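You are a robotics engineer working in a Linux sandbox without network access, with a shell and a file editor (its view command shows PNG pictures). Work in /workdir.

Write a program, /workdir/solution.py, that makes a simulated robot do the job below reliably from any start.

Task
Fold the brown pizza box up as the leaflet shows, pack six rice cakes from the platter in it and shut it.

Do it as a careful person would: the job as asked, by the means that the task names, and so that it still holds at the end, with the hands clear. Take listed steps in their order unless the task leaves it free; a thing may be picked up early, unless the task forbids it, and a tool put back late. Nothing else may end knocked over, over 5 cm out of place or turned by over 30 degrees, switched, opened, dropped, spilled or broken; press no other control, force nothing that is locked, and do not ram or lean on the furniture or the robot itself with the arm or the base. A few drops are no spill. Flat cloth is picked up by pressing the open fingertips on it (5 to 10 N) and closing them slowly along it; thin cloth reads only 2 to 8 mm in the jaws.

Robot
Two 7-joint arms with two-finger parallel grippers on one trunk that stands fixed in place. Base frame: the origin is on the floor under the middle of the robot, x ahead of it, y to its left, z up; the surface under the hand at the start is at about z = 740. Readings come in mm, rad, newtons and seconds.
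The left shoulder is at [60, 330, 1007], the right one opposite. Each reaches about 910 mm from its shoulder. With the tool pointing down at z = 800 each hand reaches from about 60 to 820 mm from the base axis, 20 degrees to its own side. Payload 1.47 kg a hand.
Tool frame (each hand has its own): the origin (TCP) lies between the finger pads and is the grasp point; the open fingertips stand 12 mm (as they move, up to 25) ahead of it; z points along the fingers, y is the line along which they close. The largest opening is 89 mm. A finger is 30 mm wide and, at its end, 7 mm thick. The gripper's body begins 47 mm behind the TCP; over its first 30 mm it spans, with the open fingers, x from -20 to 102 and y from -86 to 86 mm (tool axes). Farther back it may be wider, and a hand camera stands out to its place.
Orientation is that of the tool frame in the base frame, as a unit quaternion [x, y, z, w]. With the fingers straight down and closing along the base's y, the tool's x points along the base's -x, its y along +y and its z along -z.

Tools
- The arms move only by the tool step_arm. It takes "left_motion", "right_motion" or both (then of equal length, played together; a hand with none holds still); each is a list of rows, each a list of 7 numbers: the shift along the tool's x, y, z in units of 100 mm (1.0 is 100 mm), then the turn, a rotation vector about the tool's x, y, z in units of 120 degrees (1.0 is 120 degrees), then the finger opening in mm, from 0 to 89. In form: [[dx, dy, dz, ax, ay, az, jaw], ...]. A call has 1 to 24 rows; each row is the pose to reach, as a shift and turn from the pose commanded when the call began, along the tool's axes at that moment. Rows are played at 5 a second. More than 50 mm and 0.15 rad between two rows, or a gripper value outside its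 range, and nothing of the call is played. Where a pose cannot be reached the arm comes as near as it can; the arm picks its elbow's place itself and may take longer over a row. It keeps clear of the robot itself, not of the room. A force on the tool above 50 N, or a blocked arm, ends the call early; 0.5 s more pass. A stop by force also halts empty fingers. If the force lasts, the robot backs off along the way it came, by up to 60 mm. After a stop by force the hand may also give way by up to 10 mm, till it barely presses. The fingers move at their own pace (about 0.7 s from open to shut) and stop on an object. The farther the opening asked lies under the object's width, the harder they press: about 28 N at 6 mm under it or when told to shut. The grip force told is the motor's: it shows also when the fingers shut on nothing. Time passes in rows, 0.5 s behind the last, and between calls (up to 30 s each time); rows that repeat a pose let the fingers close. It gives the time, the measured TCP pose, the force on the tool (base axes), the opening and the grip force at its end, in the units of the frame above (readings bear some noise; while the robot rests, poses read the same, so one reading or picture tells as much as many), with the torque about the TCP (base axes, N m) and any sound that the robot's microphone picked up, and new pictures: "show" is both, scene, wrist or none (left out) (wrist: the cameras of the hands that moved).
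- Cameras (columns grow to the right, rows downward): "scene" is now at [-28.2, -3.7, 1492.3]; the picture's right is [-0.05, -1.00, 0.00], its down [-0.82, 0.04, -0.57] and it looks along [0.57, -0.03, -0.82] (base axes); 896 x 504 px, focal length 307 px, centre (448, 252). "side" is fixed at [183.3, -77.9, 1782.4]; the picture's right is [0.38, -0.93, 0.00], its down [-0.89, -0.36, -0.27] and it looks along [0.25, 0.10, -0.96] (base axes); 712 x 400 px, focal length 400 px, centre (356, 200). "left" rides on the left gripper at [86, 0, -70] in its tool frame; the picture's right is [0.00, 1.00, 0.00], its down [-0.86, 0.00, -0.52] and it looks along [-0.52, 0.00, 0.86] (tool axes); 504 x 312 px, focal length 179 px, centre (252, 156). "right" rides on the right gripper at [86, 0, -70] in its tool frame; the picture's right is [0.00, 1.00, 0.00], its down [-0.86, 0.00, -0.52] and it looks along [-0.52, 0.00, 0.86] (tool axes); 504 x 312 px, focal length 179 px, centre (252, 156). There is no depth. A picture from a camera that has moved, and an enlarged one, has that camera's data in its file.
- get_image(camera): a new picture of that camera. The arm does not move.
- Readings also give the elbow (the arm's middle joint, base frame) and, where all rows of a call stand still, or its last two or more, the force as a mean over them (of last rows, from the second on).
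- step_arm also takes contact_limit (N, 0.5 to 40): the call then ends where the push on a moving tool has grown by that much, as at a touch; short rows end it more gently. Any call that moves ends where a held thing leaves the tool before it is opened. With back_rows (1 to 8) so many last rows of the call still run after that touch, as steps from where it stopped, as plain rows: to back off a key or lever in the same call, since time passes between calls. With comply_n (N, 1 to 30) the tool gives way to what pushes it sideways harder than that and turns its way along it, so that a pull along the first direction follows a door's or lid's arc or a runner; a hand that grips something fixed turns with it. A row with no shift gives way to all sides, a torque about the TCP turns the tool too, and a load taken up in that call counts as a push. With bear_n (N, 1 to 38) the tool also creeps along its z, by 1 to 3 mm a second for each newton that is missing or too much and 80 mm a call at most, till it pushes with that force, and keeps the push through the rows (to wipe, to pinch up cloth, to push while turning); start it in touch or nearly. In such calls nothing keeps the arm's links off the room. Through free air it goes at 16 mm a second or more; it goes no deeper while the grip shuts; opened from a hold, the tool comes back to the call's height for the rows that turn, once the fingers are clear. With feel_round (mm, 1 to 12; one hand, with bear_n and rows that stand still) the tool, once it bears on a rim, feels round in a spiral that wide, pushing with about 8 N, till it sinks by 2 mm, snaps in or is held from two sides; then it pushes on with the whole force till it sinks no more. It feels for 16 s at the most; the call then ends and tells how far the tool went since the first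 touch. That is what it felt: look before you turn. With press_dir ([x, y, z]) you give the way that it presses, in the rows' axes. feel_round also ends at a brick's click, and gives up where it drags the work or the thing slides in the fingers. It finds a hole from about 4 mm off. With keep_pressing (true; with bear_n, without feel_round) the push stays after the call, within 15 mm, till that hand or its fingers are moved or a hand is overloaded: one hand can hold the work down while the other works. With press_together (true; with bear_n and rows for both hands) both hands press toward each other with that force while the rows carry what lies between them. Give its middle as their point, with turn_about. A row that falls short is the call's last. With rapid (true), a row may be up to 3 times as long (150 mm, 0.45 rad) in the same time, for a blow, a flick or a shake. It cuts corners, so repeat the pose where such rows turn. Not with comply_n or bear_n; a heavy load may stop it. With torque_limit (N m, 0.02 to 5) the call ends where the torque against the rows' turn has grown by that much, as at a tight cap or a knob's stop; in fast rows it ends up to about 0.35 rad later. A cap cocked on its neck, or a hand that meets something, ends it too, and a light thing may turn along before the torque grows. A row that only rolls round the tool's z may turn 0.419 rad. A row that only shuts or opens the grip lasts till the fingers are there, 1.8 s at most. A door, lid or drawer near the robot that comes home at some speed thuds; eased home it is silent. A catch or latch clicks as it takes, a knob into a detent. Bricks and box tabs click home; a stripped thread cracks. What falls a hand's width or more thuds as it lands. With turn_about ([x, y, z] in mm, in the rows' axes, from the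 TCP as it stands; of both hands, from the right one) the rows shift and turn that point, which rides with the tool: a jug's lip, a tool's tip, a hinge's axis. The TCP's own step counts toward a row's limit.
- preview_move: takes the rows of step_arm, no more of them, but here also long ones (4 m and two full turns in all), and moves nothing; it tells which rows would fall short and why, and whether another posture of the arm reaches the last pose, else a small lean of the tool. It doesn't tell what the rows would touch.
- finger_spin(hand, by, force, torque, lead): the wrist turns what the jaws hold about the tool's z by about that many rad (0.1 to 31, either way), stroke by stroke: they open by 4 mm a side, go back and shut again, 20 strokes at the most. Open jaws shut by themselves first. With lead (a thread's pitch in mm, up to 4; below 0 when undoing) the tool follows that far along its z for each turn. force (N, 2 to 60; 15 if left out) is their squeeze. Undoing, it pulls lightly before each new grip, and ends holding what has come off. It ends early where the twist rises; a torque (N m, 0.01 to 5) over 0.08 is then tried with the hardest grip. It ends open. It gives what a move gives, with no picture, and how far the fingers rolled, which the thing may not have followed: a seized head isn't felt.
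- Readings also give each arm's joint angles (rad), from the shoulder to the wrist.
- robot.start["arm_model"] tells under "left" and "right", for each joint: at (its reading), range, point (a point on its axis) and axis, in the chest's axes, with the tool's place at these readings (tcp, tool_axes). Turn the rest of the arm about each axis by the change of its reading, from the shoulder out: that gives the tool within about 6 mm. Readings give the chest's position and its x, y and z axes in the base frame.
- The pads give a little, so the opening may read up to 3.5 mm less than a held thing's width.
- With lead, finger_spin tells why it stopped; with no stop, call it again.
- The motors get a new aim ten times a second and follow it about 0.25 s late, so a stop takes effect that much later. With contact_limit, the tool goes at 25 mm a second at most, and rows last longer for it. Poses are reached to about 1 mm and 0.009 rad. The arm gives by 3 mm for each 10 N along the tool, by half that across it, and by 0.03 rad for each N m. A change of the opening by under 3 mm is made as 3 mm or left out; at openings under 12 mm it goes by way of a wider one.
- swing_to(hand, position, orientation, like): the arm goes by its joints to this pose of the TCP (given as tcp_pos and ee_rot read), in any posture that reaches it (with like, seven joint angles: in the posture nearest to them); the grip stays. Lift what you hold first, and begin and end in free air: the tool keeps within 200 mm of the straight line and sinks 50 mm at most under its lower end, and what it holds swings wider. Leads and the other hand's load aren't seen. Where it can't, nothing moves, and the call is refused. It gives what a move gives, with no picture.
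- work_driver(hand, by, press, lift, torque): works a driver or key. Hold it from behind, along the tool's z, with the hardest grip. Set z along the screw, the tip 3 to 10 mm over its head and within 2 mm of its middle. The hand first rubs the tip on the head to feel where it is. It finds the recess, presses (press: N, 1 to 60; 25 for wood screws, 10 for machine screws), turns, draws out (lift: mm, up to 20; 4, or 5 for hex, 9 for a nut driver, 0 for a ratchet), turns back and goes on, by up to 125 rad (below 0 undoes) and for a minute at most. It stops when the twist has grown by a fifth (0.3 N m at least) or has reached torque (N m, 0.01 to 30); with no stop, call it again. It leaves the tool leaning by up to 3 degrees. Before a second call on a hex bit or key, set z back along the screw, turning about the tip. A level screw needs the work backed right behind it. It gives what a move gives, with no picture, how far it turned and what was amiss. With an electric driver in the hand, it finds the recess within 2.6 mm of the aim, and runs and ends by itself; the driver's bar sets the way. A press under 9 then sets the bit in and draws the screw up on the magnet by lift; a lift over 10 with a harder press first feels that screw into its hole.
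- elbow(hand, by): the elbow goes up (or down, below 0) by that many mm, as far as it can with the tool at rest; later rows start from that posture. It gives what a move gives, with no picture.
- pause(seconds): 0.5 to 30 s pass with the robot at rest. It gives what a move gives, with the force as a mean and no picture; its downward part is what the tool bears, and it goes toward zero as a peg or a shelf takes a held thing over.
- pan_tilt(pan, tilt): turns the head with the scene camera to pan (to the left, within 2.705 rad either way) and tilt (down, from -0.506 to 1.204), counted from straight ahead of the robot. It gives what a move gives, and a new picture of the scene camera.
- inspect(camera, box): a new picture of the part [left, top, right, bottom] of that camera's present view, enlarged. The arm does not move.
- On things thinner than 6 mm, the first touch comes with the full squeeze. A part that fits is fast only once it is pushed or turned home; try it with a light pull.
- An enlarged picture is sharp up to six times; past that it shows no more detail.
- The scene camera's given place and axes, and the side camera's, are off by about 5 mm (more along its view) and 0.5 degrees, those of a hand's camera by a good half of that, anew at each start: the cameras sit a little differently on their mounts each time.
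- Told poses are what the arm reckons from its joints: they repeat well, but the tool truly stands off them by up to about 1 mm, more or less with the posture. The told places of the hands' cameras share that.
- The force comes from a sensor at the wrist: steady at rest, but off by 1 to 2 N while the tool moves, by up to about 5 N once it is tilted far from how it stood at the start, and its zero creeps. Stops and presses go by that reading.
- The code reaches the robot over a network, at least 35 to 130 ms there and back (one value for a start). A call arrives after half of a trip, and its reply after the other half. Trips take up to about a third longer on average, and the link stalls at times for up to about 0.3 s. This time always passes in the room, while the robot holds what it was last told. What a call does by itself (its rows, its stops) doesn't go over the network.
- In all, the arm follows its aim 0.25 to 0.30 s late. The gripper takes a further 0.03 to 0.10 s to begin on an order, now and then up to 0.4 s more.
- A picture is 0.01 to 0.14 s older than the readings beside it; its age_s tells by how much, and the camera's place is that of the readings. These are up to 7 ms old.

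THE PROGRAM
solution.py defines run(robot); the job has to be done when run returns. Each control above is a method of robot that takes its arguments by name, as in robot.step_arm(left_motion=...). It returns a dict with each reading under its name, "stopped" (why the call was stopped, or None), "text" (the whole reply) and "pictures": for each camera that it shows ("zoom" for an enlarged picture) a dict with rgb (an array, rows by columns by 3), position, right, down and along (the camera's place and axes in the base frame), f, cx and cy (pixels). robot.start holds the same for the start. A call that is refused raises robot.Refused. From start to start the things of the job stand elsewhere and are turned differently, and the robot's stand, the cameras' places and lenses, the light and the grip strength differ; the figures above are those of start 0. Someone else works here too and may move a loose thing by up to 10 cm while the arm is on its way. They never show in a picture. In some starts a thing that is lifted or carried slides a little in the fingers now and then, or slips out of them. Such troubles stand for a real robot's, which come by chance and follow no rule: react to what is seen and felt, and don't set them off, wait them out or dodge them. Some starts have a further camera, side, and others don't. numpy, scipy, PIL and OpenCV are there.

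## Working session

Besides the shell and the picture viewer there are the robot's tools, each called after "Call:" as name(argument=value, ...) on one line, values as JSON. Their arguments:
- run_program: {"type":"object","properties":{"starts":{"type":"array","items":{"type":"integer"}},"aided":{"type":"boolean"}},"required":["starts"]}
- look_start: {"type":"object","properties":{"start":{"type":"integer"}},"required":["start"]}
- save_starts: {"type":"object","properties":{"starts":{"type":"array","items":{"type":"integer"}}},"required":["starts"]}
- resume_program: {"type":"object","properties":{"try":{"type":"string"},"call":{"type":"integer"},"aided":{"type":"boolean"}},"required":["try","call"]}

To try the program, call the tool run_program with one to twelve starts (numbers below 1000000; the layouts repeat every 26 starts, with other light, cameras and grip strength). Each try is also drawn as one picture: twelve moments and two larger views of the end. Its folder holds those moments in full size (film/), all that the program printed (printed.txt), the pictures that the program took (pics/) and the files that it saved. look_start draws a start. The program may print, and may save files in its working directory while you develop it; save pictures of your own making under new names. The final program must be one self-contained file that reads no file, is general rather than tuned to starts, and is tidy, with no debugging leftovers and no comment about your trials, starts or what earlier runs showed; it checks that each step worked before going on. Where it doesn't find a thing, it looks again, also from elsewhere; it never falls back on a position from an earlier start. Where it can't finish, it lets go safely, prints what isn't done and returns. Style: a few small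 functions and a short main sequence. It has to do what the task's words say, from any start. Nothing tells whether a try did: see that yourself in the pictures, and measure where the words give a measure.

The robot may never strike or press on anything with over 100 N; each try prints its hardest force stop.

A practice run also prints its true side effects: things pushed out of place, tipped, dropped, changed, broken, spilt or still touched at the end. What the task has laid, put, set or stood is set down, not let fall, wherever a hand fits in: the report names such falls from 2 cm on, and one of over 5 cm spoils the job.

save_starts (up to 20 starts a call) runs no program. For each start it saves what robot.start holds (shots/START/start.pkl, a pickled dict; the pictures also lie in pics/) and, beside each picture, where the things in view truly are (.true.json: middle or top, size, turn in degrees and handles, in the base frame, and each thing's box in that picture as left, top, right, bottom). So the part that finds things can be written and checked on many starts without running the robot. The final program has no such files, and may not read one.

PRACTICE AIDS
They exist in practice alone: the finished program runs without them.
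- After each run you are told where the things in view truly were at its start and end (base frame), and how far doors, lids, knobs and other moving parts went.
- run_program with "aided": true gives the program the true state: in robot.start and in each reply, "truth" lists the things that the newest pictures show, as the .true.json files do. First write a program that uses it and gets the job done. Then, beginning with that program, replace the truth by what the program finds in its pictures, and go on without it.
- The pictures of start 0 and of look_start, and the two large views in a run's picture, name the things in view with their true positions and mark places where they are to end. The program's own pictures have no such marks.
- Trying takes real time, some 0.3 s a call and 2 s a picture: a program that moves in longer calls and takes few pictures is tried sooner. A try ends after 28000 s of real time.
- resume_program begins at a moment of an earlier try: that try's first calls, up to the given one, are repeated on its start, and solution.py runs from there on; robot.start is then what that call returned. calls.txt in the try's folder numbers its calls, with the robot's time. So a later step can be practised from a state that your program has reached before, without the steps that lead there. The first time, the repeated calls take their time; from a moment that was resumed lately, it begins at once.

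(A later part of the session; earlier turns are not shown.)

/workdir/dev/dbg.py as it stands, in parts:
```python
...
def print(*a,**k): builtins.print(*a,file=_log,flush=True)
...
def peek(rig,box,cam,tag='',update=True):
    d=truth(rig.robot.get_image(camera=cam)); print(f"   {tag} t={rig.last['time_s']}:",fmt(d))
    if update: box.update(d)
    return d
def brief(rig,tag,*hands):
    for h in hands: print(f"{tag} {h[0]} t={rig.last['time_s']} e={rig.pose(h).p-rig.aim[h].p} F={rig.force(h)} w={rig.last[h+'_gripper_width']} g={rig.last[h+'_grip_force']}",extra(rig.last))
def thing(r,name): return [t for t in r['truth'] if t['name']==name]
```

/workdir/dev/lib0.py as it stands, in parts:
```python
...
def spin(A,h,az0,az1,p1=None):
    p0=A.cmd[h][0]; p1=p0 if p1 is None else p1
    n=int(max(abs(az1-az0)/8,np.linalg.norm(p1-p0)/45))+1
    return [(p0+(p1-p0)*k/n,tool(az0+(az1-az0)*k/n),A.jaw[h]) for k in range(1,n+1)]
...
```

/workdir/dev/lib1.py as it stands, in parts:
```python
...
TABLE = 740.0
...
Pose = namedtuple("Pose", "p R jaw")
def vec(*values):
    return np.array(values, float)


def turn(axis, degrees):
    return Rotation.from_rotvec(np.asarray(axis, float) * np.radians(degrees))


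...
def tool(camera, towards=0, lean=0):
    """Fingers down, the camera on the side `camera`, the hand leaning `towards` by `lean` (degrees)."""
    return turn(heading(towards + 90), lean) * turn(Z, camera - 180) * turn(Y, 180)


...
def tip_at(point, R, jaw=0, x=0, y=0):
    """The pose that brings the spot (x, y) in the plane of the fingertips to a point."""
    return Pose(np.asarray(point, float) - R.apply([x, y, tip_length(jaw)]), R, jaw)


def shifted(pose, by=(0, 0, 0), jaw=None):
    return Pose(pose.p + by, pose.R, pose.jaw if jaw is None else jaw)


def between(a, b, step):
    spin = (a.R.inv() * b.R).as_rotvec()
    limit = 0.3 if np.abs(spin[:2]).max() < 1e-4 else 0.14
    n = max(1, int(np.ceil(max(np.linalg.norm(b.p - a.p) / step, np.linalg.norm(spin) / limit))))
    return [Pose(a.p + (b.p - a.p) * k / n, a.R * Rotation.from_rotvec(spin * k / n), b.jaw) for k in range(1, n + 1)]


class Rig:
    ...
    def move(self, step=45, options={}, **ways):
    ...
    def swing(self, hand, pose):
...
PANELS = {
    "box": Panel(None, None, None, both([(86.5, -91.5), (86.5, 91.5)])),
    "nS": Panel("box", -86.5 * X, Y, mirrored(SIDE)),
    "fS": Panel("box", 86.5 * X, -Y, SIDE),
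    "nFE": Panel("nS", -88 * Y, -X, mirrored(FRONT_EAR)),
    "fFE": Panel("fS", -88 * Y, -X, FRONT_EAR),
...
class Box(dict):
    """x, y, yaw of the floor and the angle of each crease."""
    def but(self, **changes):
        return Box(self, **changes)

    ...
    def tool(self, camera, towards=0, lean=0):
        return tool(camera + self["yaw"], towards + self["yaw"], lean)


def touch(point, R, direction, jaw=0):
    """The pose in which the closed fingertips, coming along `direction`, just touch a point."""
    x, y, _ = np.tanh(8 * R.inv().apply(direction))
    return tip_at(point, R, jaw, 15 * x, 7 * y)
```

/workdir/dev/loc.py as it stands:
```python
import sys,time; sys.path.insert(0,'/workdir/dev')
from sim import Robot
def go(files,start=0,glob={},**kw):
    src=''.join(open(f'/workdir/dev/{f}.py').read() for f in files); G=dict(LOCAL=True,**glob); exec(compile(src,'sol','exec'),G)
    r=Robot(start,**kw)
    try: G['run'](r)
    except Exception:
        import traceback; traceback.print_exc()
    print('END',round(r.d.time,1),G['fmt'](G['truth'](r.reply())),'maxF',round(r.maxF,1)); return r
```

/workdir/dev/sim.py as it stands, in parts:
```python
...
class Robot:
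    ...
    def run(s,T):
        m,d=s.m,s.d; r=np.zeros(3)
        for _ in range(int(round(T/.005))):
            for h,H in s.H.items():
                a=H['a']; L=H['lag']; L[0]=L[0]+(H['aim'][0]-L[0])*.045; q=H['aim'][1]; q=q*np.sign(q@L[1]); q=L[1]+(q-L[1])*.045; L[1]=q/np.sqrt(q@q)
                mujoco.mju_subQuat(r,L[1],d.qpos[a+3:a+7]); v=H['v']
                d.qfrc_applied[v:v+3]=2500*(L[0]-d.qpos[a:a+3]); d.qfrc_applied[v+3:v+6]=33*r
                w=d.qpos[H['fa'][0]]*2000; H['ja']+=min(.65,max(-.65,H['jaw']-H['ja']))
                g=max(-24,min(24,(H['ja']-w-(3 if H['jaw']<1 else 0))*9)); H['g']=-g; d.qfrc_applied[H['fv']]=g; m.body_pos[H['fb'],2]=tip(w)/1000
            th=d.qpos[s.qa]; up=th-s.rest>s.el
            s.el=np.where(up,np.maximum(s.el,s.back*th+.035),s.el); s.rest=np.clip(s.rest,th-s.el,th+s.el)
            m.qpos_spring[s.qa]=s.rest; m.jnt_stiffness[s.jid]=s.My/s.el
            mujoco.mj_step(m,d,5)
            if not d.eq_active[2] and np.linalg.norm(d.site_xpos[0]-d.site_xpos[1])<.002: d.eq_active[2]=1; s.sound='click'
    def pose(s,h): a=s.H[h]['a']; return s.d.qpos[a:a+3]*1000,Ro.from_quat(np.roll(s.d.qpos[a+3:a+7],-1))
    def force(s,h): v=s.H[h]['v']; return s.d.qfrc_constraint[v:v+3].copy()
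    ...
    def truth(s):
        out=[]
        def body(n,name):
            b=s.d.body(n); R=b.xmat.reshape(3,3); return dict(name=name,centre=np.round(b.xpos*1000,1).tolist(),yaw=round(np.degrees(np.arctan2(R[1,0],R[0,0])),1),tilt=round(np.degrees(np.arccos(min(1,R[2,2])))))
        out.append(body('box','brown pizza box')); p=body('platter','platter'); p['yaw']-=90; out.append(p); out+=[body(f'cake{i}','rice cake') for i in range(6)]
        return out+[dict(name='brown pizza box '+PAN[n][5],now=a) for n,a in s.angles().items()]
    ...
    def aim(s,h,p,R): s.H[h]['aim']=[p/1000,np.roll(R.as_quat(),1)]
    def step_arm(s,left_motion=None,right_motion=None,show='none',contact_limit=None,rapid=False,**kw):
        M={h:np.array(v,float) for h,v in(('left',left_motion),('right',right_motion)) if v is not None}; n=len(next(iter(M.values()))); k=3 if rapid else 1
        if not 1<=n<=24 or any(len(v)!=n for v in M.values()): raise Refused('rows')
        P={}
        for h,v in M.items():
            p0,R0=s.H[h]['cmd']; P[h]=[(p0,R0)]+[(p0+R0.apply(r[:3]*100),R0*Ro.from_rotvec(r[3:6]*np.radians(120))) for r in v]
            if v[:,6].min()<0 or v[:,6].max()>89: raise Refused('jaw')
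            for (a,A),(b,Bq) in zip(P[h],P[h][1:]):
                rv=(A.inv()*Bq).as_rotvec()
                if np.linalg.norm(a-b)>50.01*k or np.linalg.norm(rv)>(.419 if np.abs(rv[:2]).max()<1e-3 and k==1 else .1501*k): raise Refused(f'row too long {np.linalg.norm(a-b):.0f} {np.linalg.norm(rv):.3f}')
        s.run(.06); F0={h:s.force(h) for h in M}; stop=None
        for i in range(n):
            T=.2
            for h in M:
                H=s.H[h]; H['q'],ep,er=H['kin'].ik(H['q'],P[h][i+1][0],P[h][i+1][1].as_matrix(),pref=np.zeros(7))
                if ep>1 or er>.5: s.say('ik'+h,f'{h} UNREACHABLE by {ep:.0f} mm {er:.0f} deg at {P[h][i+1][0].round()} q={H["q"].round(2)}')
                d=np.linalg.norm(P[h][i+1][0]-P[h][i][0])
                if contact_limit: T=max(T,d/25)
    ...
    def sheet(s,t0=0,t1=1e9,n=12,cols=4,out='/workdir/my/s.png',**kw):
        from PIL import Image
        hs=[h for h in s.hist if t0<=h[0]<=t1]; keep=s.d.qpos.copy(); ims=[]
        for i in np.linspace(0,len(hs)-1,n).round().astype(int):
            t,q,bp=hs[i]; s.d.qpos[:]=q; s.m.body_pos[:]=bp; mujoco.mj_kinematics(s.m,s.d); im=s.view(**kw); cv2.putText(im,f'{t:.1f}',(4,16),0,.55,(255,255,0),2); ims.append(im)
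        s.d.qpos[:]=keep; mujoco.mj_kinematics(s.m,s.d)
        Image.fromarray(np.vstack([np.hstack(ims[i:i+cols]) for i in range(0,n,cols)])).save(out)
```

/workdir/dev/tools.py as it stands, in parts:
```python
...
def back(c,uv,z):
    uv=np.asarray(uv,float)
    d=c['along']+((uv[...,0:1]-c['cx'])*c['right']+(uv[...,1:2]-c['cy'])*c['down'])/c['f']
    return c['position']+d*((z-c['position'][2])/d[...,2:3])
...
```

Call:
run_program(starts=[0,26,2,12], aided=true)

```text
start 0: the program ran to its end; ended at 41 s after 21 calls; force stops 0; side effects: gift box is still touched; picture: runs/015_start0/film.png
truly, at the start (base frame, mm): brown pizza box middle [463.0, 117.0, 741.0], turned 0.0 degrees; rice cake middle [500.0, -242.0, 758.0], turned -94.0 degrees; brown pizza box inside top [463.0, 118.0, 743.0], turned 0.0 degrees; rice cake middle [500.0, -168.0, 758.0], turned -94.0 degrees; rice cake middle [575.0, -168.0, 758.0], turned -89.0 degrees; rice cake middle [425.0, -242.0, 758.0], turned -87.0 degrees; rice cake middle [575.0, -242.0, 758.0], turned -89.0 degrees; rice cake middle [425.0, -168.0, 758.0], turned -87.0 degrees; brown pizza box left side middle [352.0, 117.0, 741.0], turned to 0.0 degrees (shut 90.0, open 0.0); platter middle [500.0, -205.0, 746.0], turned -90.0 degrees; brown pizza box left front ear middle [352.0, -1.0, 741.0], turned to -0.0 degrees (shut 90.0, open 0.0); brown pizza box front wall middle [463.0, 0.0, 741.0], turned to -0.0 degrees (shut 90.0, open 0.0); brown pizza box wall top middle [463.0, -29.0, 741.0], turned to -0.0 degrees (shut 90.0, open 0.0); brown pizza box inner wall middle [463.0, -56.0, 741.0], turned to 0.0 degrees (shut 90.0, open 0.0); brown pizza box left back ear middle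 [352.0, 233.0, 741.0], turned to 0.0 degrees (shut 90.0, open 0.0); brown pizza box back wall middle [463.0, 233.0, 741.0], turned to -0.0 degrees (shut 90.0, open 0.0)
truly, at the end (base frame, mm): brown pizza box middle [398.0, 116.0, 741.0], turned 1.0 degrees; rice cake middle [500.0, -242.0, 758.0], turned -94.0 degrees; brown pizza box inside top [398.0, 118.0, 743.0], turned 1.0 degrees; rice cake middle [500.0, -168.0, 758.0], turned -94.0 degrees; rice cake middle [575.0, -168.0, 758.0], turned -89.0 degrees; rice cake middle [425.0, -242.0, 758.0], turned -87.0 degrees; rice cake middle [575.0, -242.0, 758.0], turned -89.0 degrees; rice cake middle [425.0, -168.0, 758.0], turned -87.0 degrees; brown pizza box left side middle [295.0, 115.0, 761.0], turned to 49.7 degrees (shut 90.0, open 0.0); brown pizza box back wall middle [396.0, 233.0, 741.0], turned to 0.0 degrees (shut 90.0, open 0.0); brown pizza box left front ear middle [297.0, -3.0, 761.0], turned to -0.0 degrees (shut 90.0, open 0.0); brown pizza box left back ear middle [294.0, 231.0, 761.0], turned to 0.0 degrees (shut 90.0, open 0.0); brown pizza box right side middle [510.0, 117.0, 742.0], turned to 0.0 degrees (shut 90.0, open 0.0); brown pizza box right back ear middle [508.0, 233.0, 742.0], turned to 0.0 degrees (shut 90.0, open 0.0); brown pizza box front wall middle [399.0, -1.0, 741.0], turned to -0.0 degrees (shut 90.0, open 0.0); brown pizza box lid middle [395.0, 344.0, 741.0], turned to -0.0 degrees (shut 90.0, open 0.0)
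truly, parts that move: brown pizza box left side turns from 90 (shut) to 0 (open) degrees: 0 at the start, 0 to 88.7 on the way, 49.7 at the end; brown pizza box left front ear turns from 90 (shut) to 0 (open) degrees: -0 at the start, -0 to -0 on the way, -0 at the end; brown pizza box front wall turns from 90 (shut) to 0 (open) degrees: -0 at the start, -0 to -0 on the way, -0 at the end; brown pizza box wall top turns from 90 (shut) to 0 (open) degrees: -0 at the start, -0 to -0 on the way, 0 at the end; brown pizza box inner wall turns from 90 (shut) to 0 (open) degrees: 0 at the start, 0 to 0 on the way, 0 at the end; brown pizza box left back ear turns from 90 (shut) to 0 (open) degrees: 0 at the start, 0 to 0 on the way, 0 at the end; brown pizza box back wall turns from 90 (shut) to 0 (open) degrees: -0 at the start, -0 to -0 on the way, 0 at the end; brown pizza box right back ear turns from 90 (shut) to 0 (open) degrees: 0 at the start, 0 to 0 on the way, 0 at the end

start 26: the program ran to its end; ended at 46 s after 29 calls; force stops 0; side effects: gift box is still touched; picture: runs/015_start26/film.png
truly, at the start (base frame, mm): brown pizza box middle [463.0, 117.0, 741.0], turned 0.0 degrees; rice cake middle [500.0, -242.0, 758.0], turned -94.0 degrees; brown pizza box inside top [463.0, 118.0, 743.0], turned 0.0 degrees; rice cake middle [500.0, -168.0, 758.0], turned -94.0 degrees; rice cake middle [575.0, -168.0, 758.0], turned -89.0 degrees; rice cake middle [425.0, -242.0, 758.0], turned -87.0 degrees; rice cake middle [575.0, -242.0, 758.0], turned -89.0 degrees; rice cake middle [425.0, -168.0, 758.0], turned -87.0 degrees; rice bowl middle [420.0, -650.0, 768.0], turned 0.0 degrees; brown pizza box left side middle [352.0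, 117.0, 741.0], turned to 0.0 degrees (shut 90.0, open 0.0); brown pizza box left front ear middle [352.0, -1.0, 741.0], turned to -0.0 degrees (shut 90.0, open 0.0); brown pizza box front wall middle [463.0, 0.0, 741.0], turned to -0.0 degrees (shut 90.0, open 0.0); platter middle [500.0, -205.0, 746.0], turned -90.0 degrees; brown pizza box wall top middle [463.0, -29.0, 741.0], turned to -0.0 degrees (shut 90.0, open 0.0); chopstick middle [560.0, -670.0, 741.0], turned -90.0 degrees; chopstick middle [576.0, -670.0, 741.0], turned -90.0 degrees
truly, at the end (base frame, mm): brown pizza box middle [398.0, 115.0, 741.0], turned 1.0 degrees; rice cake middle [500.0, -242.0, 758.0], turned -94.0 degrees; brown pizza box inside top [398.0, 117.0, 743.0], turned 1.0 degrees; rice cake middle [500.0, -168.0, 758.0], turned -94.0 degrees; rice cake middle [575.0, -168.0, 758.0], turned -89.0 degrees; rice cake middle [425.0, -242.0, 758.0], turned -87.0 degrees; rice cake middle [575.0, -242.0, 758.0], turned -89.0 degrees; rice cake middle [425.0, -168.0, 758.0], turned -87.0 degrees; brown pizza box left front ear middle [317.0, 26.0, 780.0], turned to 90.6 degrees (shut 90.0, open 0.0); brown pizza box back wall middle [396.0, 232.0, 741.0], turned to 0.0 degrees (shut 90.0, open 0.0); brown pizza box left side middle [294.0, 114.0, 760.0], turned to 47.9 degrees (shut 90.0, open 0.0); brown pizza box left back ear middle [293.0, 230.0, 760.0], turned to 0.0 degrees (shut 90.0, open 0.0); brown pizza box front wall middle [399.0, -2.0, 742.0], turned to 0.0 degrees (shut 90.0, open 0.0); brown pizza box wall top middle [400.0, -30.0, 742.0], turned to 0.0 degrees (shut 90.0, open 0.0); brown pizza box inner wall middle [400.0, -58.0, 742.0], turned to 0.0 degrees (shut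 90.0, open 0.0); brown pizza box right side middle [509.0, 117.0, 742.0], turned to 0.0 degrees (shut 90.0, open 0.0)
truly, parts that move: brown pizza box left side turns from 90 (shut) to 0 (open) degrees: 0 at the start, 0 to 123.3 on the way, 47.9 at the end; brown pizza box left front ear turns from 90 (shut) to 0 (open) degrees: -0 at the start, -0 to 172 on the way, 90.6 at the end; brown pizza box front wall turns from 90 (shut) to 0 (open) degrees: -0 at the start, -0 to -0 on the way, 0 at the end; brown pizza box wall top turns from 90 (shut) to 0 (open) degrees: -0 at the start, -0 to -0 on the way, 0 at the end; brown pizza box right back ear turns from 90 (shut) to 0 (open) degrees: 0 at the start, 0 to 0 on the way, 0 at the end; brown pizza box right side turns from 90 (shut) to 0 (open) degrees: 0 at the start, 0 to 0 on the way, 0 at the end; brown pizza box back wall turns from 90 (shut) to 0 (open) degrees: -0 at the start, -0 to -0 on the way, 0 at the end; brown pizza box right lid wing turns from 90 (shut) to 0 (open) degrees: 0 at the start, 0 to 0 on the way, 0 at the end

start 2: the program crashed; ended at 30 s after 16 calls; force stops 0; side effects: gift box lid is still touched; gift box left dust is still touched; picture: runs/015_start2/film.png
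truly, at the start (base frame, mm): brown pizza box middle [650.0, 116.0, 741.0], turned 0.0 degrees; rice cake middle [650.0, -168.0, 758.0], turned -94.0 degrees; brown pizza box inside top [650.0, 118.0, 743.0], turned 0.0 degrees; rice cake middle [725.0, -168.0, 758.0], turned -89.0 degrees; rice cake middle [575.0, -168.0, 758.0], turned -87.0 degrees; rice cake middle [575.0, -242.0, 758.0], turned -87.0 degrees; rice cake middle [650.0, -242.0, 758.0], turned -94.0 degrees; rice cake middle [725.0, -242.0, 758.0], turned -89.0 degrees; brown pizza box left side middle [538.0, 116.0, 741.0], turned to 0.0 degrees (shut 90.0, open 0.0); brown pizza box left back ear middle [539.0, 233.0, 741.0], turned to 0.0 degrees (shut 90.0, open 0.0); platter middle [650.0, -205.0, 746.0], turned -90.0 degrees; brown pizza box left front ear middle [538.0, -1.0, 741.0], turned to -0.0 degrees (shut 90.0, open 0.0); steel cup middle [430.0, -620.0, 779.0], turned 0.0 degrees; brown pizza box left lid wing middle [548.0, 348.0, 741.0], turned to 0.0 degrees (shut 90.0, open 0.0); brown pizza box back wall middle [650.0, 233.0, 741.0], turned to -0.0 degrees (shut 90.0, open 0.0); brown pizza box front wall middle [650.0, 0.0, 741.0], turned to -0.0 degrees (shut 90.0, open 0.0)
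truly, at the end (base frame, mm): brown pizza box middle [515.0, 117.0, 742.0], turned -18.0 degrees; rice cake middle [650.0, -168.0, 758.0], turned -94.0 degrees; brown pizza box inside top [516.0, 119.0, 743.0], turned -18.0 degrees; rice cake middle [725.0, -168.0, 758.0], turned -89.0 degrees; rice cake middle [575.0, -168.0, 758.0], turned -87.0 degrees; rice cake middle [575.0, -242.0, 758.0], turned -87.0 degrees; rice cake middle [650.0, -242.0, 758.0], turned -94.0 degrees; rice cake middle [725.0, -242.0, 758.0], turned -89.0 degrees; brown pizza box back wall middle [551.0, 228.0, 741.0], turned to -0.0 degrees (shut 90.0, open 0.0); brown pizza box left lid wing middle [492.0, 360.0, 779.0], turned to 43.8 degrees (shut 90.0, open 0.0); brown pizza box lid middle [584.0, 331.0, 765.0], turned to 15.8 degrees (shut 90.0, open 0.0); brown pizza box left back ear middle [444.0, 262.0, 742.0], turned to 0.0 degrees (shut 90.0, open 0.0); brown pizza box right back ear middle [657.0, 194.0, 742.0], turned to 0.0 degrees (shut 90.0, open 0.0); brown pizza box lid flap middle [615.0, 429.0, 794.0], turned to 0.0 degrees (shut 90.0, open 0.0); brown pizza box right lid wing middle [681.0, 304.0, 766.0], turned to 0.0 degrees (shut 90.0, open 0.0); brown pizza box left side middle [409.0, 151.0, 742.0], turned to -0.0 degrees (shut 90.0, open 0.0)
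truly, parts that move: brown pizza box left side turns from 90 (shut) to 0 (open) degrees: 0 at the start, 0 to 0 on the way, -0 at the end; brown pizza box left back ear turns from 90 (shut) to 0 (open) degrees: 0 at the start, 0 to 0 on the way, 0 at the end; brown pizza box left front ear turns from 90 (shut) to 0 (open) degrees: -0 at the start, -0 to -0 on the way, 0 at the end; brown pizza box left lid wing turns from 90 (shut) to 0 (open) degrees: 0 at the start, 0 to 43.8 on the way, 43.8 at the end; brown pizza box back wall turns from 90 (shut) to 0 (open) degrees: -0 at the start, -0 to -0 on the way, -0 at the end; brown pizza box front wall turns from 90 (shut) to 0 (open) degrees: -0 at the start, -0 to -0 on the way, -0 at the end; brown pizza box right back ear turns from 90 (shut) to 0 (open) degrees: 0 at the start, 0 to 0 on the way, 0 at the end; brown pizza box right side turns from 90 (shut) to 0 (open) degrees: 0 at the start, 0 to 0 on the way, -0 at the end
Traceback (most recent call last):
  File "solution.py", line 214, in run
    folds('left',lambda t:under(box,'nW',-124,265,t),'nW',[(60,0),(90,0),(130,0)])
    ~~~~~^^^^^^^^^^^^^^^^^^^^^^^^^^^^^^^^^^^^^^^^^^^^^^^^^^^^^^^^^^^^^^^^^^^^^^^^^
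  File "solution.py", line 201, in folds
    rig.move(**{hand:[fn(t) for t in np.r_[np.arange(th,last,-14),last]]}); peek(rig,box,hand,'rel')
    ~~~~~~~~^^^^^^^^^^^^^^^^^^^^^^^^^^^^^^^^^^^^^^^^^^^^^^^^^^^^^^^^^^^^^^
  File "solution.py", line 75, in move
    self.last = self.robot.step_arm(**rows, **options)
                ~~~~~~~~~~~~~~~~~~~^^^^^^^^^^^^^^^^^^^
Refused: row 1 steps farther than a row can; nothing moved

start 12: the program ran to its end; ended at 42 s after 24 calls; force stops 0; side effects: gift box is still touched; gift box flap is still touched; picture: runs/015_start12/film.png
truly, at the start (base frame, mm): brown pizza box middle [650.0, 116.0, 741.0], turned 0.0 degrees; rice cake middle [575.0, -168.0, 758.0], turned -87.0 degrees; brown pizza box inside top [650.0, 118.0, 743.0], turned 0.0 degrees; rice cake middle [575.0, -242.0, 758.0], turned -87.0 degrees; rice cake middle [650.0, -242.0, 758.0], turned -94.0 degrees; rice cake middle [725.0, -168.0, 758.0], turned -89.0 degrees; rice cake middle [725.0, -242.0, 758.0], turned -89.0 degrees; rice cake middle [650.0, -168.0, 758.0], turned -94.0 degrees; brown pizza box left side middle [538.0, 116.0, 741.0], turned to 0.0 degrees (shut 90.0, open 0.0); brown pizza box left front ear middle [538.0, -1.0, 741.0], turned to -0.0 degrees (shut 90.0, open 0.0); brown pizza box left back ear middle [539.0, 233.0, 741.0], turned to 0.0 degrees (shut 90.0, open 0.0); platter middle [650.0, -205.0, 746.0], turned -90.0 degrees; brown pizza box front wall middle [650.0, 0.0, 741.0], turned to -0.0 degrees (shut 90.0, open 0.0); brown pizza box wall top middle [650.0, -29.0, 741.0], turned to -0.0 degrees (shut 90.0, open 0.0); brown pizza box inner wall middle [650.0, -57.0, 741.0],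 turned to 0.0 degrees (shut 90.0, open 0.0); steel cup middle [430.0, -620.0, 779.0], turned 0.0 degrees
truly, at the end (base frame, mm): brown pizza box middle [548.0, 115.0, 741.0], turned 0.0 degrees; rice cake middle [575.0, -168.0, 758.0], turned -87.0 degrees; brown pizza box inside top [548.0, 117.0, 743.0], turned 0.0 degrees; rice cake middle [575.0, -242.0, 758.0], turned -87.0 degrees; rice cake middle [650.0, -242.0, 758.0], turned -94.0 degrees; rice cake middle [725.0, -168.0, 758.0], turned -89.0 degrees; rice cake middle [725.0, -242.0, 758.0], turned -89.0 degrees; rice cake middle [650.0, -168.0, 758.0], turned -94.0 degrees; brown pizza box lid flap middle [547.0, 404.0, 885.0], turned to 1.5 degrees (shut 90.0, open 0.0); brown pizza box left side middle [436.0, 115.0, 742.0], turned to 0.0 degrees (shut 90.0, open 0.0); brown pizza box front wall middle [548.0, -1.0, 742.0], turned to 0.0 degrees (shut 90.0, open 0.0); brown pizza box back wall middle [547.0, 227.0, 756.0], turned to 35.9 degrees (shut 90.0, open 0.0); brown pizza box right side middle [659.0, 116.0, 742.0], turned to 0.0 degrees (shut 90.0, open 0.0); brown pizza box lid middle [547.0, 318.0, 822.0], turned to 0.1 degrees (shut 90.0, open 0.0); brown pizza box wall top middle [548.0, -30.0, 742.0], turned to 0.0 degrees (shut 90.0, open 0.0); brown pizza box left front ear middle [437.0, -2.0, 742.0], turned to 0.0 degrees (shut 90.0, open 0.0)
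truly, parts that move: brown pizza box left side turns from 90 (shut) to 0 (open) degrees: 0 at the start, 0 to 0 on the way, 0 at the end; brown pizza box left front ear turns from 90 (shut) to 0 (open) degrees: -0 at the start, -0 to -0 on the way, 0 at the end; brown pizza box left back ear turns from 90 (shut) to 0 (open) degrees: 0 at the start, 0 to 0 on the way, 0 at the end; brown pizza box front wall turns from 90 (shut) to 0 (open) degrees: -0 at the start, -0 to -0 on the way, 0 at the end; brown pizza box wall top turns from 90 (shut) to 0 (open) degrees: -0 at the start, -0 to -0 on the way, 0 at the end; brown pizza box inner wall turns from 90 (shut) to 0 (open) degrees: 0 at the start, 0 to 0 on the way, 0 at the end; brown pizza box right back ear turns from 90 (shut) to 0 (open) degrees: 0 at the start, 0 to 0 on the way, 0 at the end; brown pizza box right side turns from 90 (shut) to 0 (open) degrees: 0 at the start, 0 to 0 on the way, 0 at the end
```

```bash
cd /workdir; for d in $(ls -d runs/* | tail -4); do echo == $d; cut -c1-200 $d/log.txt; done
```

```text
== runs/015_start0
swing l t=3.1 e=[ 0.1  0.4 -0.1] F=[ 0.1 -0.2  0.6] w=88.7 g=0.1 
swing r t=7.3 e=[ 0.4 -0.4 -0.1] F=[ 0.   0.  -0.2] w=88.7 g=0.0 
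down l t=8.9 e=[-0.   0.6  1.4] F=[0.  0.3 2.9] w=88.7 g=0.0 
pulled l t=11.3 e=[ 0.1  0.1 -0.1] F=[-0.2 -0.2  0.1] w=88.7 g=0.0 
   dragged t=11.3: x=396 y=116 yaw=0.0
hold l t=15.0 e=[-0.5 -0.3  6.1] F=[-2.5  1.  17. ] w=0.0 g=23.0 
at90 r t=21.4 e=[-2.2 -0.1  0.9] F=[-3.6  0.6  0.5] w=0.0 g=21.7 
   at90 t=21.4: x=398 y=116 yaw=1.0 nS=86
waited r t=28.0 e=[-1.9  0.   0.8] F=[-3.2 -0.6  1.6] w=0.0 g=22.5 
   rel t=30.2: x=398 y=116 yaw=1.0 nS=49
at90 r t=33.1 e=[-1.8  0.2  0.6] F=[-2.8 -0.3  0.7] w=0.0 g=22.3 
   at90 t=33.1: x=398 y=116 yaw=1.0 nS=89
   rel t=35.4: x=398 y=116 yaw=1.0 nS=49
at90 r t=38.3 e=[-2.   0.2  0.5] F=[-3.2 -0.3 -0.3] w=0.0 g=22.0 
   at90 t=38.3: x=398 y=116 yaw=1.0 nS=88
   rel t=40.6: x=398 y=116 yaw=1.0 nS=50
== runs/015_start12
swing l t=4.5 e=[0.4 0.1 0.4] F=[ 0.9 -0.9 -0.7] w=88.8 g=0.0 
swing r t=8.1 e=[-0.1 -0.2 -0.1] F=[0.5 0.2 0.2] w=88.8 g=0.1 
down l t=9.8 e=[ 0.5 -0.4  1.3] F=[ 0.4 -1.2  1.7] w=88.8 g=0.4 
pulled l t=12.3 e=[-0.4  0.   0.3] F=[ 0.4 -1.  -0.6] w=88.8 g=0.0 
   dragged t=12.3: x=545 y=114 yaw=1.0
hold r t=19.0 e=[1.2 1.2 6.6] F=[-2.8 -2.4 11.9] w=0.0 g=12.5 
up l t=24.4 e=[-0.7  0.2  0.5] F=[-0.4 -0.2 -1.6] w=0.0 g=17.9 
   up t=24.4: x=547 y=116 yaw=0.0 nW=3 BW=35 LID=11
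   rel t=26.4: x=548 y=116 yaw=0.0 BW=6
   rel t=26.4: x=548 y=116 yaw=0.0 BW=6
at70 l t=33.0 e=[-0.4  0.4  0.7] F=[-0.2  0.1 -0.7] w=0.0 g=15.7 
   at70 t=33.0: x=548 y=115 yaw=0.0 FL=2 BW=60 LID=12
   rel t=35.4: x=548 y=115 yaw=0.0 BW=21
at100 l t=38.9 e=[-0.4  0.   0.1] F=[0.  0.6 0.1] w=0.0 g=16.1 
   at100 t=38.9: x=548 y=115 yaw=0.0 BW=92 LID=10
   rel t=41.9: x=548 y=115 yaw=0.0 BW=36
   end t=41.9: x=548 y=115 yaw=0.0 BW=36
== runs/015_start2
swing l t=4.6 e=[0.3 0.3 0.1] F=[-1.4 -0.6  1. ] w=88.7 g=0.1 
swing r t=8.8 e=[-0.2  0.1 -0.1] F=[ 0.2 -0.1  0. ] w=88.7 g=0.1 
down l t=10.4 e=[0.5 0.1 1.3] F=[-1.1 -0.6  2.9] w=88.7 g=0.2 
pulled l t=12.8 e=[-0.1 -0.1  0.4] F=[-1.4 -0.8  0.8] w=88.7 g=0.1 
   dragged t=12.8: x=544 y=115 yaw=1.0
hold r t=19.9 e=[1.  1.4 7. ] F=[-1.6 -1.6  8. ] w=0.0 g=22.2 
at60 l t=24.5 e=[-3.9  1.4 -1.7] F=[-6.5  2.5 -0.8] w=0.0 g=19.7 
   at60 t=24.5: x=541 y=114 yaw=-4.0 nW=10 LID=11
   rel t=26.2: x=531 y=115 yaw=-8.0 nW=8 LID=12
at90 l t=29.5 e=[-1.9  3.5 -0.5] F=[-3.8  4.6 -0.5] w=0.0 g=20.2 
   at90 t=29.5: x=515 y=117 yaw=-18.0 nW=44 LID=16
== runs/015_start26
swing l t=3.2 e=[0.4 0.  0. ] F=[ 0.   0.  -0.2] w=88.8 g=0.0 
swing r t=6.8 e=[-0.3  0.2 -0.4] F=[ 0.3  0.  -0.1] w=88.8 g=0.1 
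down l t=8.3 e=[-0.   0.6  1.7] F=[-0.3  0.1  2.9] w=88.8 g=0.0 
pulled l t=10.7 e=[-0.3  0.1  0.4] F=[ 0.  -0.2 -0.5] w=88.8 g=0.0 
   dragged t=10.7: x=395 y=116 yaw=0.0
hold l t=14.3 e=[-0.4 -0.3  6.3] F=[-3.   2.4 16.1] w=0.0 g=16.0 
at132 r t=21.7 e=[-1.5  0.9  2.9] F=[-2.1 -0.6  4.5] w=0.0 g=16.2 
   at132 t=21.7: x=398 y=115 yaw=1.0 nS=123
   rel t=24.3: x=398 y=115 yaw=1.0 nS=62
at60 r t=28.7 e=[ 0.  -0.3  0.1] F=[-0.9 -0.4 -0.2] w=0.0 g=17.6 
   at60 t=28.7: x=398 y=115 yaw=1.0 nFE=47 nS=78
   rel t=30.4: x=398 y=115 yaw=1.0 nFE=32 nS=66
at90 r t=33.0 e=[-0.3 -0.   0.1] F=[-0.1 -0.7  0.1] w=0.0 g=17.7 
   at90 t=33.0: x=398 y=115 yaw=1.0 nFE=90 nS=70
   rel t=34.8: x=398 y=115 yaw=1.0 nFE=44 nS=63
at130 r t=37.9 e=[ 0.1 -0.   0.4] F=[ 0.1 -0.8  0. ] w=0.0 g=18.2 
   at130 t=37.9: x=398 y=115 yaw=1.0 nFE=132 nS=60
   rel t=39.9: x=398 y=115 yaw=1.0 nFE=66 nS=54
at165 r t=43.5 e=[-0.3 -0.3  0.4] F=[0.6 0.  0.5] w=0.0 g=18.7 
   at165 t=43.5: x=398 y=115 yaw=1.0 nFE=172 nS=49
   rel t=45.8: x=398 y=115 yaw=1.0 nFE=91 nS=48
```

```bash
cd /workdir/dev && python3 - <<'E'
s=open('lib1.py').read()
s=s.replace("""    limit = 0.3 if np.abs(spin[:2]).max() < 1e-4 else 0.14
""","").replace("np.linalg.norm(spin) / limit","np.linalg.norm(spin) / 0.145")
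open('lib1.py','w').write(s)
s=open('sim.py').read()
s=s.replace("(.419 if np.abs(rv[:2]).max()<1e-3 and k==1 else .1501*k)",".1501*k")
s=s.replace("s.rest=np.clip(s.rest,th-s.el,th+s.el)","s.rest=np.clip(s.rest,th-s.el,th+np.where(s.rest>.1,.07,s.el))")
open('sim.py','w').write(s)
E
cat > a1.py <<'E'

OVERHANG = 52


def unit(v):
    return v / np.linalg.norm(v)


def span(a, b, step=8):
    return np.linspace(a, b, int(np.ceil(abs(b - a) / step)) + 1)


def over(rig, hand, pose, height=80):
    """The way up to a clear height, across, and down to a pose."""
    start = rig.aim[hand]
    lift = [shifted(q, Z * max(0, TABLE + height + 25 - q.p[2])) for q in (start, pose)]
    return [lift[0], lift[1], pose]


def press(rig, hand, point, R, newtons=18):
    rig.move(**{hand: over(rig, hand, touch(point + 8 * Z, R, -Z), 65)})
    free = rig.force(hand)
    rig.move(step=6, **{hand: touch(point - 8 * Z, R, -Z)})
    missing = newtons - (rig.force(hand) - free)[2]
    if missing > 3:
        rig.move(step=6, **{hand: shifted(rig.aim[hand], -Z * min(10, missing / 1.8))})
    print('press', hand, rig.force(hand) - free)


def drag(rig, box, x):
    def spot(b, off, z):
        return tip_at(b.at(135.3 + off, 68, z - 1.5), b.tool(1, 180, 30), 89, -15)
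    goal = box.but(x=x, yaw=0)
    rig.swing('left', spot(box, 15, 60))
    rig.swing('right', Pose(vec(x - 60, box['y'] - 250, 900), tool(0), 0))
    rig.move(step=15, left=spot(box, 15, -1))
    rig.move(step=20, left=[spot(goal, 0, -1), spot(goal, 8, 0), spot(goal, 8, 40)])
    box.update(goal)


def under_edge(edge, radial, R, x, depth):
    """The closed fingers behind a panel's free edge, their corner `depth` below it."""
    along = -R.apply(Z)
    return tip_at(edge - depth * (along if radial[2] < along[2] and radial[:2] @ along[:2] >= 0 else radial), R, 0, x)


def wall_pose(box, s, angle, lean, v, depth=14):
    name = "nS" if s < 0 else "fS"
    b = box.but(**{name: angle})
    R = box.tool(0, 90 - 90 * s, np.interp(angle, [90 - lean, 90], [lean, 0]))
    return under_edge(b.at(136.5 * s, v, -1.5, name), b.way(s, 0, 0, name), R, -15 * s, depth)


def start_far_wall(rig, box, tilt=42):
    def lifted(angle):
        edge = box.at(86.5, -20) + turn(box.way(0, 1), angle).apply(box.way(-223, 0, -1.5))
        return under_edge(edge, box.way(-1, 0), box.tool(0, 180, 35), 15, 17)
    press(rig, 'left', box.at(116, 20, 1.5), box.tool(0, 90, 15), 20)
    rig.move(right=over(rig, 'right', shifted(lifted(0), box.way(-22, 0, 0)), 30))
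    rig.move(step=25, right=[lifted(a) for a in span(0, tilt, 5)])
    peek(rig, box, 'right', 'tilted', False)
    rig.move(step=25, right=[lifted(a) for a in span(tilt, 0, 6)] + [shifted(lifted(0), box.way(-10, 0, 0))])
    rig.move(step=10, left=shifted(rig.aim['left'], 35 * Z))


def fold_near_wall(rig, box):
    press(rig, 'left', box.at(-10, 50, 1.5), box.tool(0, 90, 30))
    way = [wall_pose(box, -1, a, 35, -30) for a in span(0, 140)]
    rig.move(right=[shifted(way[0], box.way(-6, 0))] + way + way[-1:] * 8)
    peek(rig, box, 'right', 'near max', False)
    rig.move(right=[wall_pose(box, -1, a, 35, -30, 8) for a in (125, 110, 95)] + [shifted(wall_pose(box, -1, 60, 0, -30), box.way(-5, 0, 10))])


def fold_far_wall(rig, box):
    rig.move(left=over(rig, 'left', shifted(wall_pose(box, 1, 20, 12, 40), box.way(15, 0, 60))))
    press(rig, 'right', box.at(15, -45, 1.5), box.tool(0, -90, 30))
    way = [wall_pose(box, 1, a, 12, 40, 12) for a in span(18, 140)]
    rig.move(step=20, left=[shifted(way[0], box.way(15, 0)), way[0]] + way[1:] + way[-1:] * 8)
    peek(rig, box, 'left', 'far max', False)
    rig.move(left=[wall_pose(box, 1, a, 12, 40, 8) for a in (125, 110, 95)] + [shifted(wall_pose(box, 1, 60, 0, 40), box.way(5, 0, 10))])


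def fold_ear(rig, box, hand, s, e):
    """s: near or far side, e: front or back."""
    R = box.tool(90 * e)

    def spot(inward, beyond, jaw, z=21):
        return tip_at(box.at(s * (86.5 - inward + jaw / 2), e * (88 + beyond), z), R, jaw)
    way = [spot(-48, 38, 58), spot(8, 33, 58), spot(24, 15, 58), spot(22, -8, 58), spot(13, -26, 50), spot(0, -26, 9)]
    rig.move(**{hand: over(rig, hand, way[0], 70)})
    rig.move(step=14, **{hand: way[1:] + way[-1:] * 4})
    rig.move(step=20, **{hand: [spot(16, -26, 50), spot(16, -26, 50), spot(16, -20, 50, 75)]})


def grip_pose(box, name, station, angle, reach, tilt, flip, jaw=0, offset=0):
    """Jaws on both faces of a panel that stands at `angle`, the tips `reach` from its crease."""
    b, panel = box.but(**{name: angle}), PANELS[name]
    normal, axis = b.way(0, 0, 1, name), b.way(*panel.axis, on=name)
    radial = np.cross(normal, axis)
    z = -turn(normal, tilt).apply(radial)
    R = Rotation.from_matrix(np.column_stack([np.cross(flip * normal, z), flip * normal, z]))
    point = b.at(*(panel.pivot + station * np.abs(panel.axis)), on=name) + reach * radial + offset * normal
    return Pose(point - 24.2 * z, R, jaw)


def crease(rig, hand, box, name, station, first, last, reach, tilt, flip, dwell=0, back=None):
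    def at(angle, jaw=7, offset=0):
        return grip_pose(box, name, station, angle, reach, tilt, flip, jaw, offset)
    start = at(first, 64, -16)
    away = shifted(start, -45 * start.R.apply(Z))
    rig.move(**{hand: over(rig, hand, away, back or 60)})
    rig.move(step=20, **{hand: start})
    peek(rig, box, hand, name + ' fork', False)
    rig.move(step=5, **{hand: at(first)})
    rig.move(**{hand: [at(a) for a in span(first, last)] + [at(last)] * dwell})
    peek(rig, box, hand, name + ' max', False)
    brief(rig, 'max', hand)
    rest = 0.5 * last + 25
    end = at(rest, 50)
    rig.move(step=20, **{hand: [at(a) for a in span(last, rest)] + [end, end, shifted(end, -50 * end.R.apply(Z))]})


def roll_front(rig, box):
    crease(rig, 'right', box.but(FW=4), "WT", -72, 45, 110, 18, 0, -1)
    peek(rig, box, 'right', 'top creased')
    def spot(v, z, jaw, lean):
        return tip_at(box.at(0, v, z), box.tool(0, -90, lean), jaw, 0, -jaw / 2)
    return spot


def run(robot):
    rig = Rig(robot)
    box = Box(truth(robot.start))
    edge = (thing(robot.start, 'platter') or [dict(centre=[box['x']])])[0]['centre'][0] - 200
    drag(rig, box, edge + OVERHANG); peek(rig, box, 'left', 'dragged')
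    start_far_wall(rig, box); peek(rig, box, 'left', 'head start')
    fold_near_wall(rig, box); peek(rig, box, 'right', 'near')
    fold_far_wall(rig, box); peek(rig, box, 'left', 'far')
    for s in (1, -1):
        fold_ear(rig, box, 'left', s, 1); peek(rig, box, 'left', 'ear')
    rig.move(right=[shifted(rig.aim['right'], 80 * Z), tip_at(box.at(60, -170, 90), box.tool(-90), 58)])
    press(rig, 'left', box.at(0, 45, 1.5), box.tool(0, 90, 30))
    for s in (1, -1):
        fold_ear(rig, box, 'right', s, -1); peek(rig, box, 'right', 'ear')
    roll_front(rig, box)
E
python3 -c "
from loc import *
r=go(['lib1','dbg','a1'],2)
r.sheet(12,99,az=200,n=20,cols=5,size=(380,285),f=700)
" 2>&1 | cut -c1-170
```

```text
   dragged t=11.7: x=506 y=117 yaw=-0.5
press left [ 0.   0.1 19.4]
   tilted t=20.2: x=527 y=117 yaw=-0.2 tilt=40 nS=7 fS=40 BW=12 LID=5 fW=7
   head start t=24.0: x=507 y=117 yaw=-0.3 fS=5
press left [-0.   0.3 19. ]
   near max t=33.7: x=511 y=118 yaw=1.3 nS=136 fS=5 nFE=-7 nBE=-7
   near t=35.2: x=511 y=118 yaw=1.4 nS=66 fS=6
press right [ 0.  -0.3 19. ]
   far max t=47.0: x=508 y=116 yaw=2.9 nS=66 fS=5
   far t=48.5: x=508 y=116 yaw=2.9 nS=66 fS=5
   ear t=57.4: x=508 y=116 yaw=2.9 nS=66 fS=5
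   ear t=65.2: x=508 y=116 yaw=3.0 nS=46 fS=5 nBE=88
press left [-0.   0.3 19. ]
   ear t=80.4: x=508 y=116 yaw=3.0 nS=46 fS=5 nBE=88
   ear t=88.2: x=508 y=116 yaw=3.0 nS=44 fS=5 nFE=88 nBE=88
   WT fork t=92.8: x=508 y=116 yaw=3.0 nS=44 fS=5 nFE=88 nBE=88
  [sim 96.3] rightl0 touches nFE 13.7 N
   WT max t=96.8: x=508 y=124 yaw=2.3 nS=44 fS=5 nFE=108 nBE=88
max r t=96.8 e=[ 0.1 -0.1  0.6] F=[ 0.2 -0.   1.4] w=7.0 g=0 
  [sim 97.1] rightpalm touches nFE 1.2 N
   top creased t=99.7: x=508 y=124 yaw=2.3 nS=44 fS=5 nFE=88 nBE=88
END 99.8 x=508 y=124 yaw=2.3 nS=44 fS=5 nFE=88 nBE=88 maxF 40.8
```

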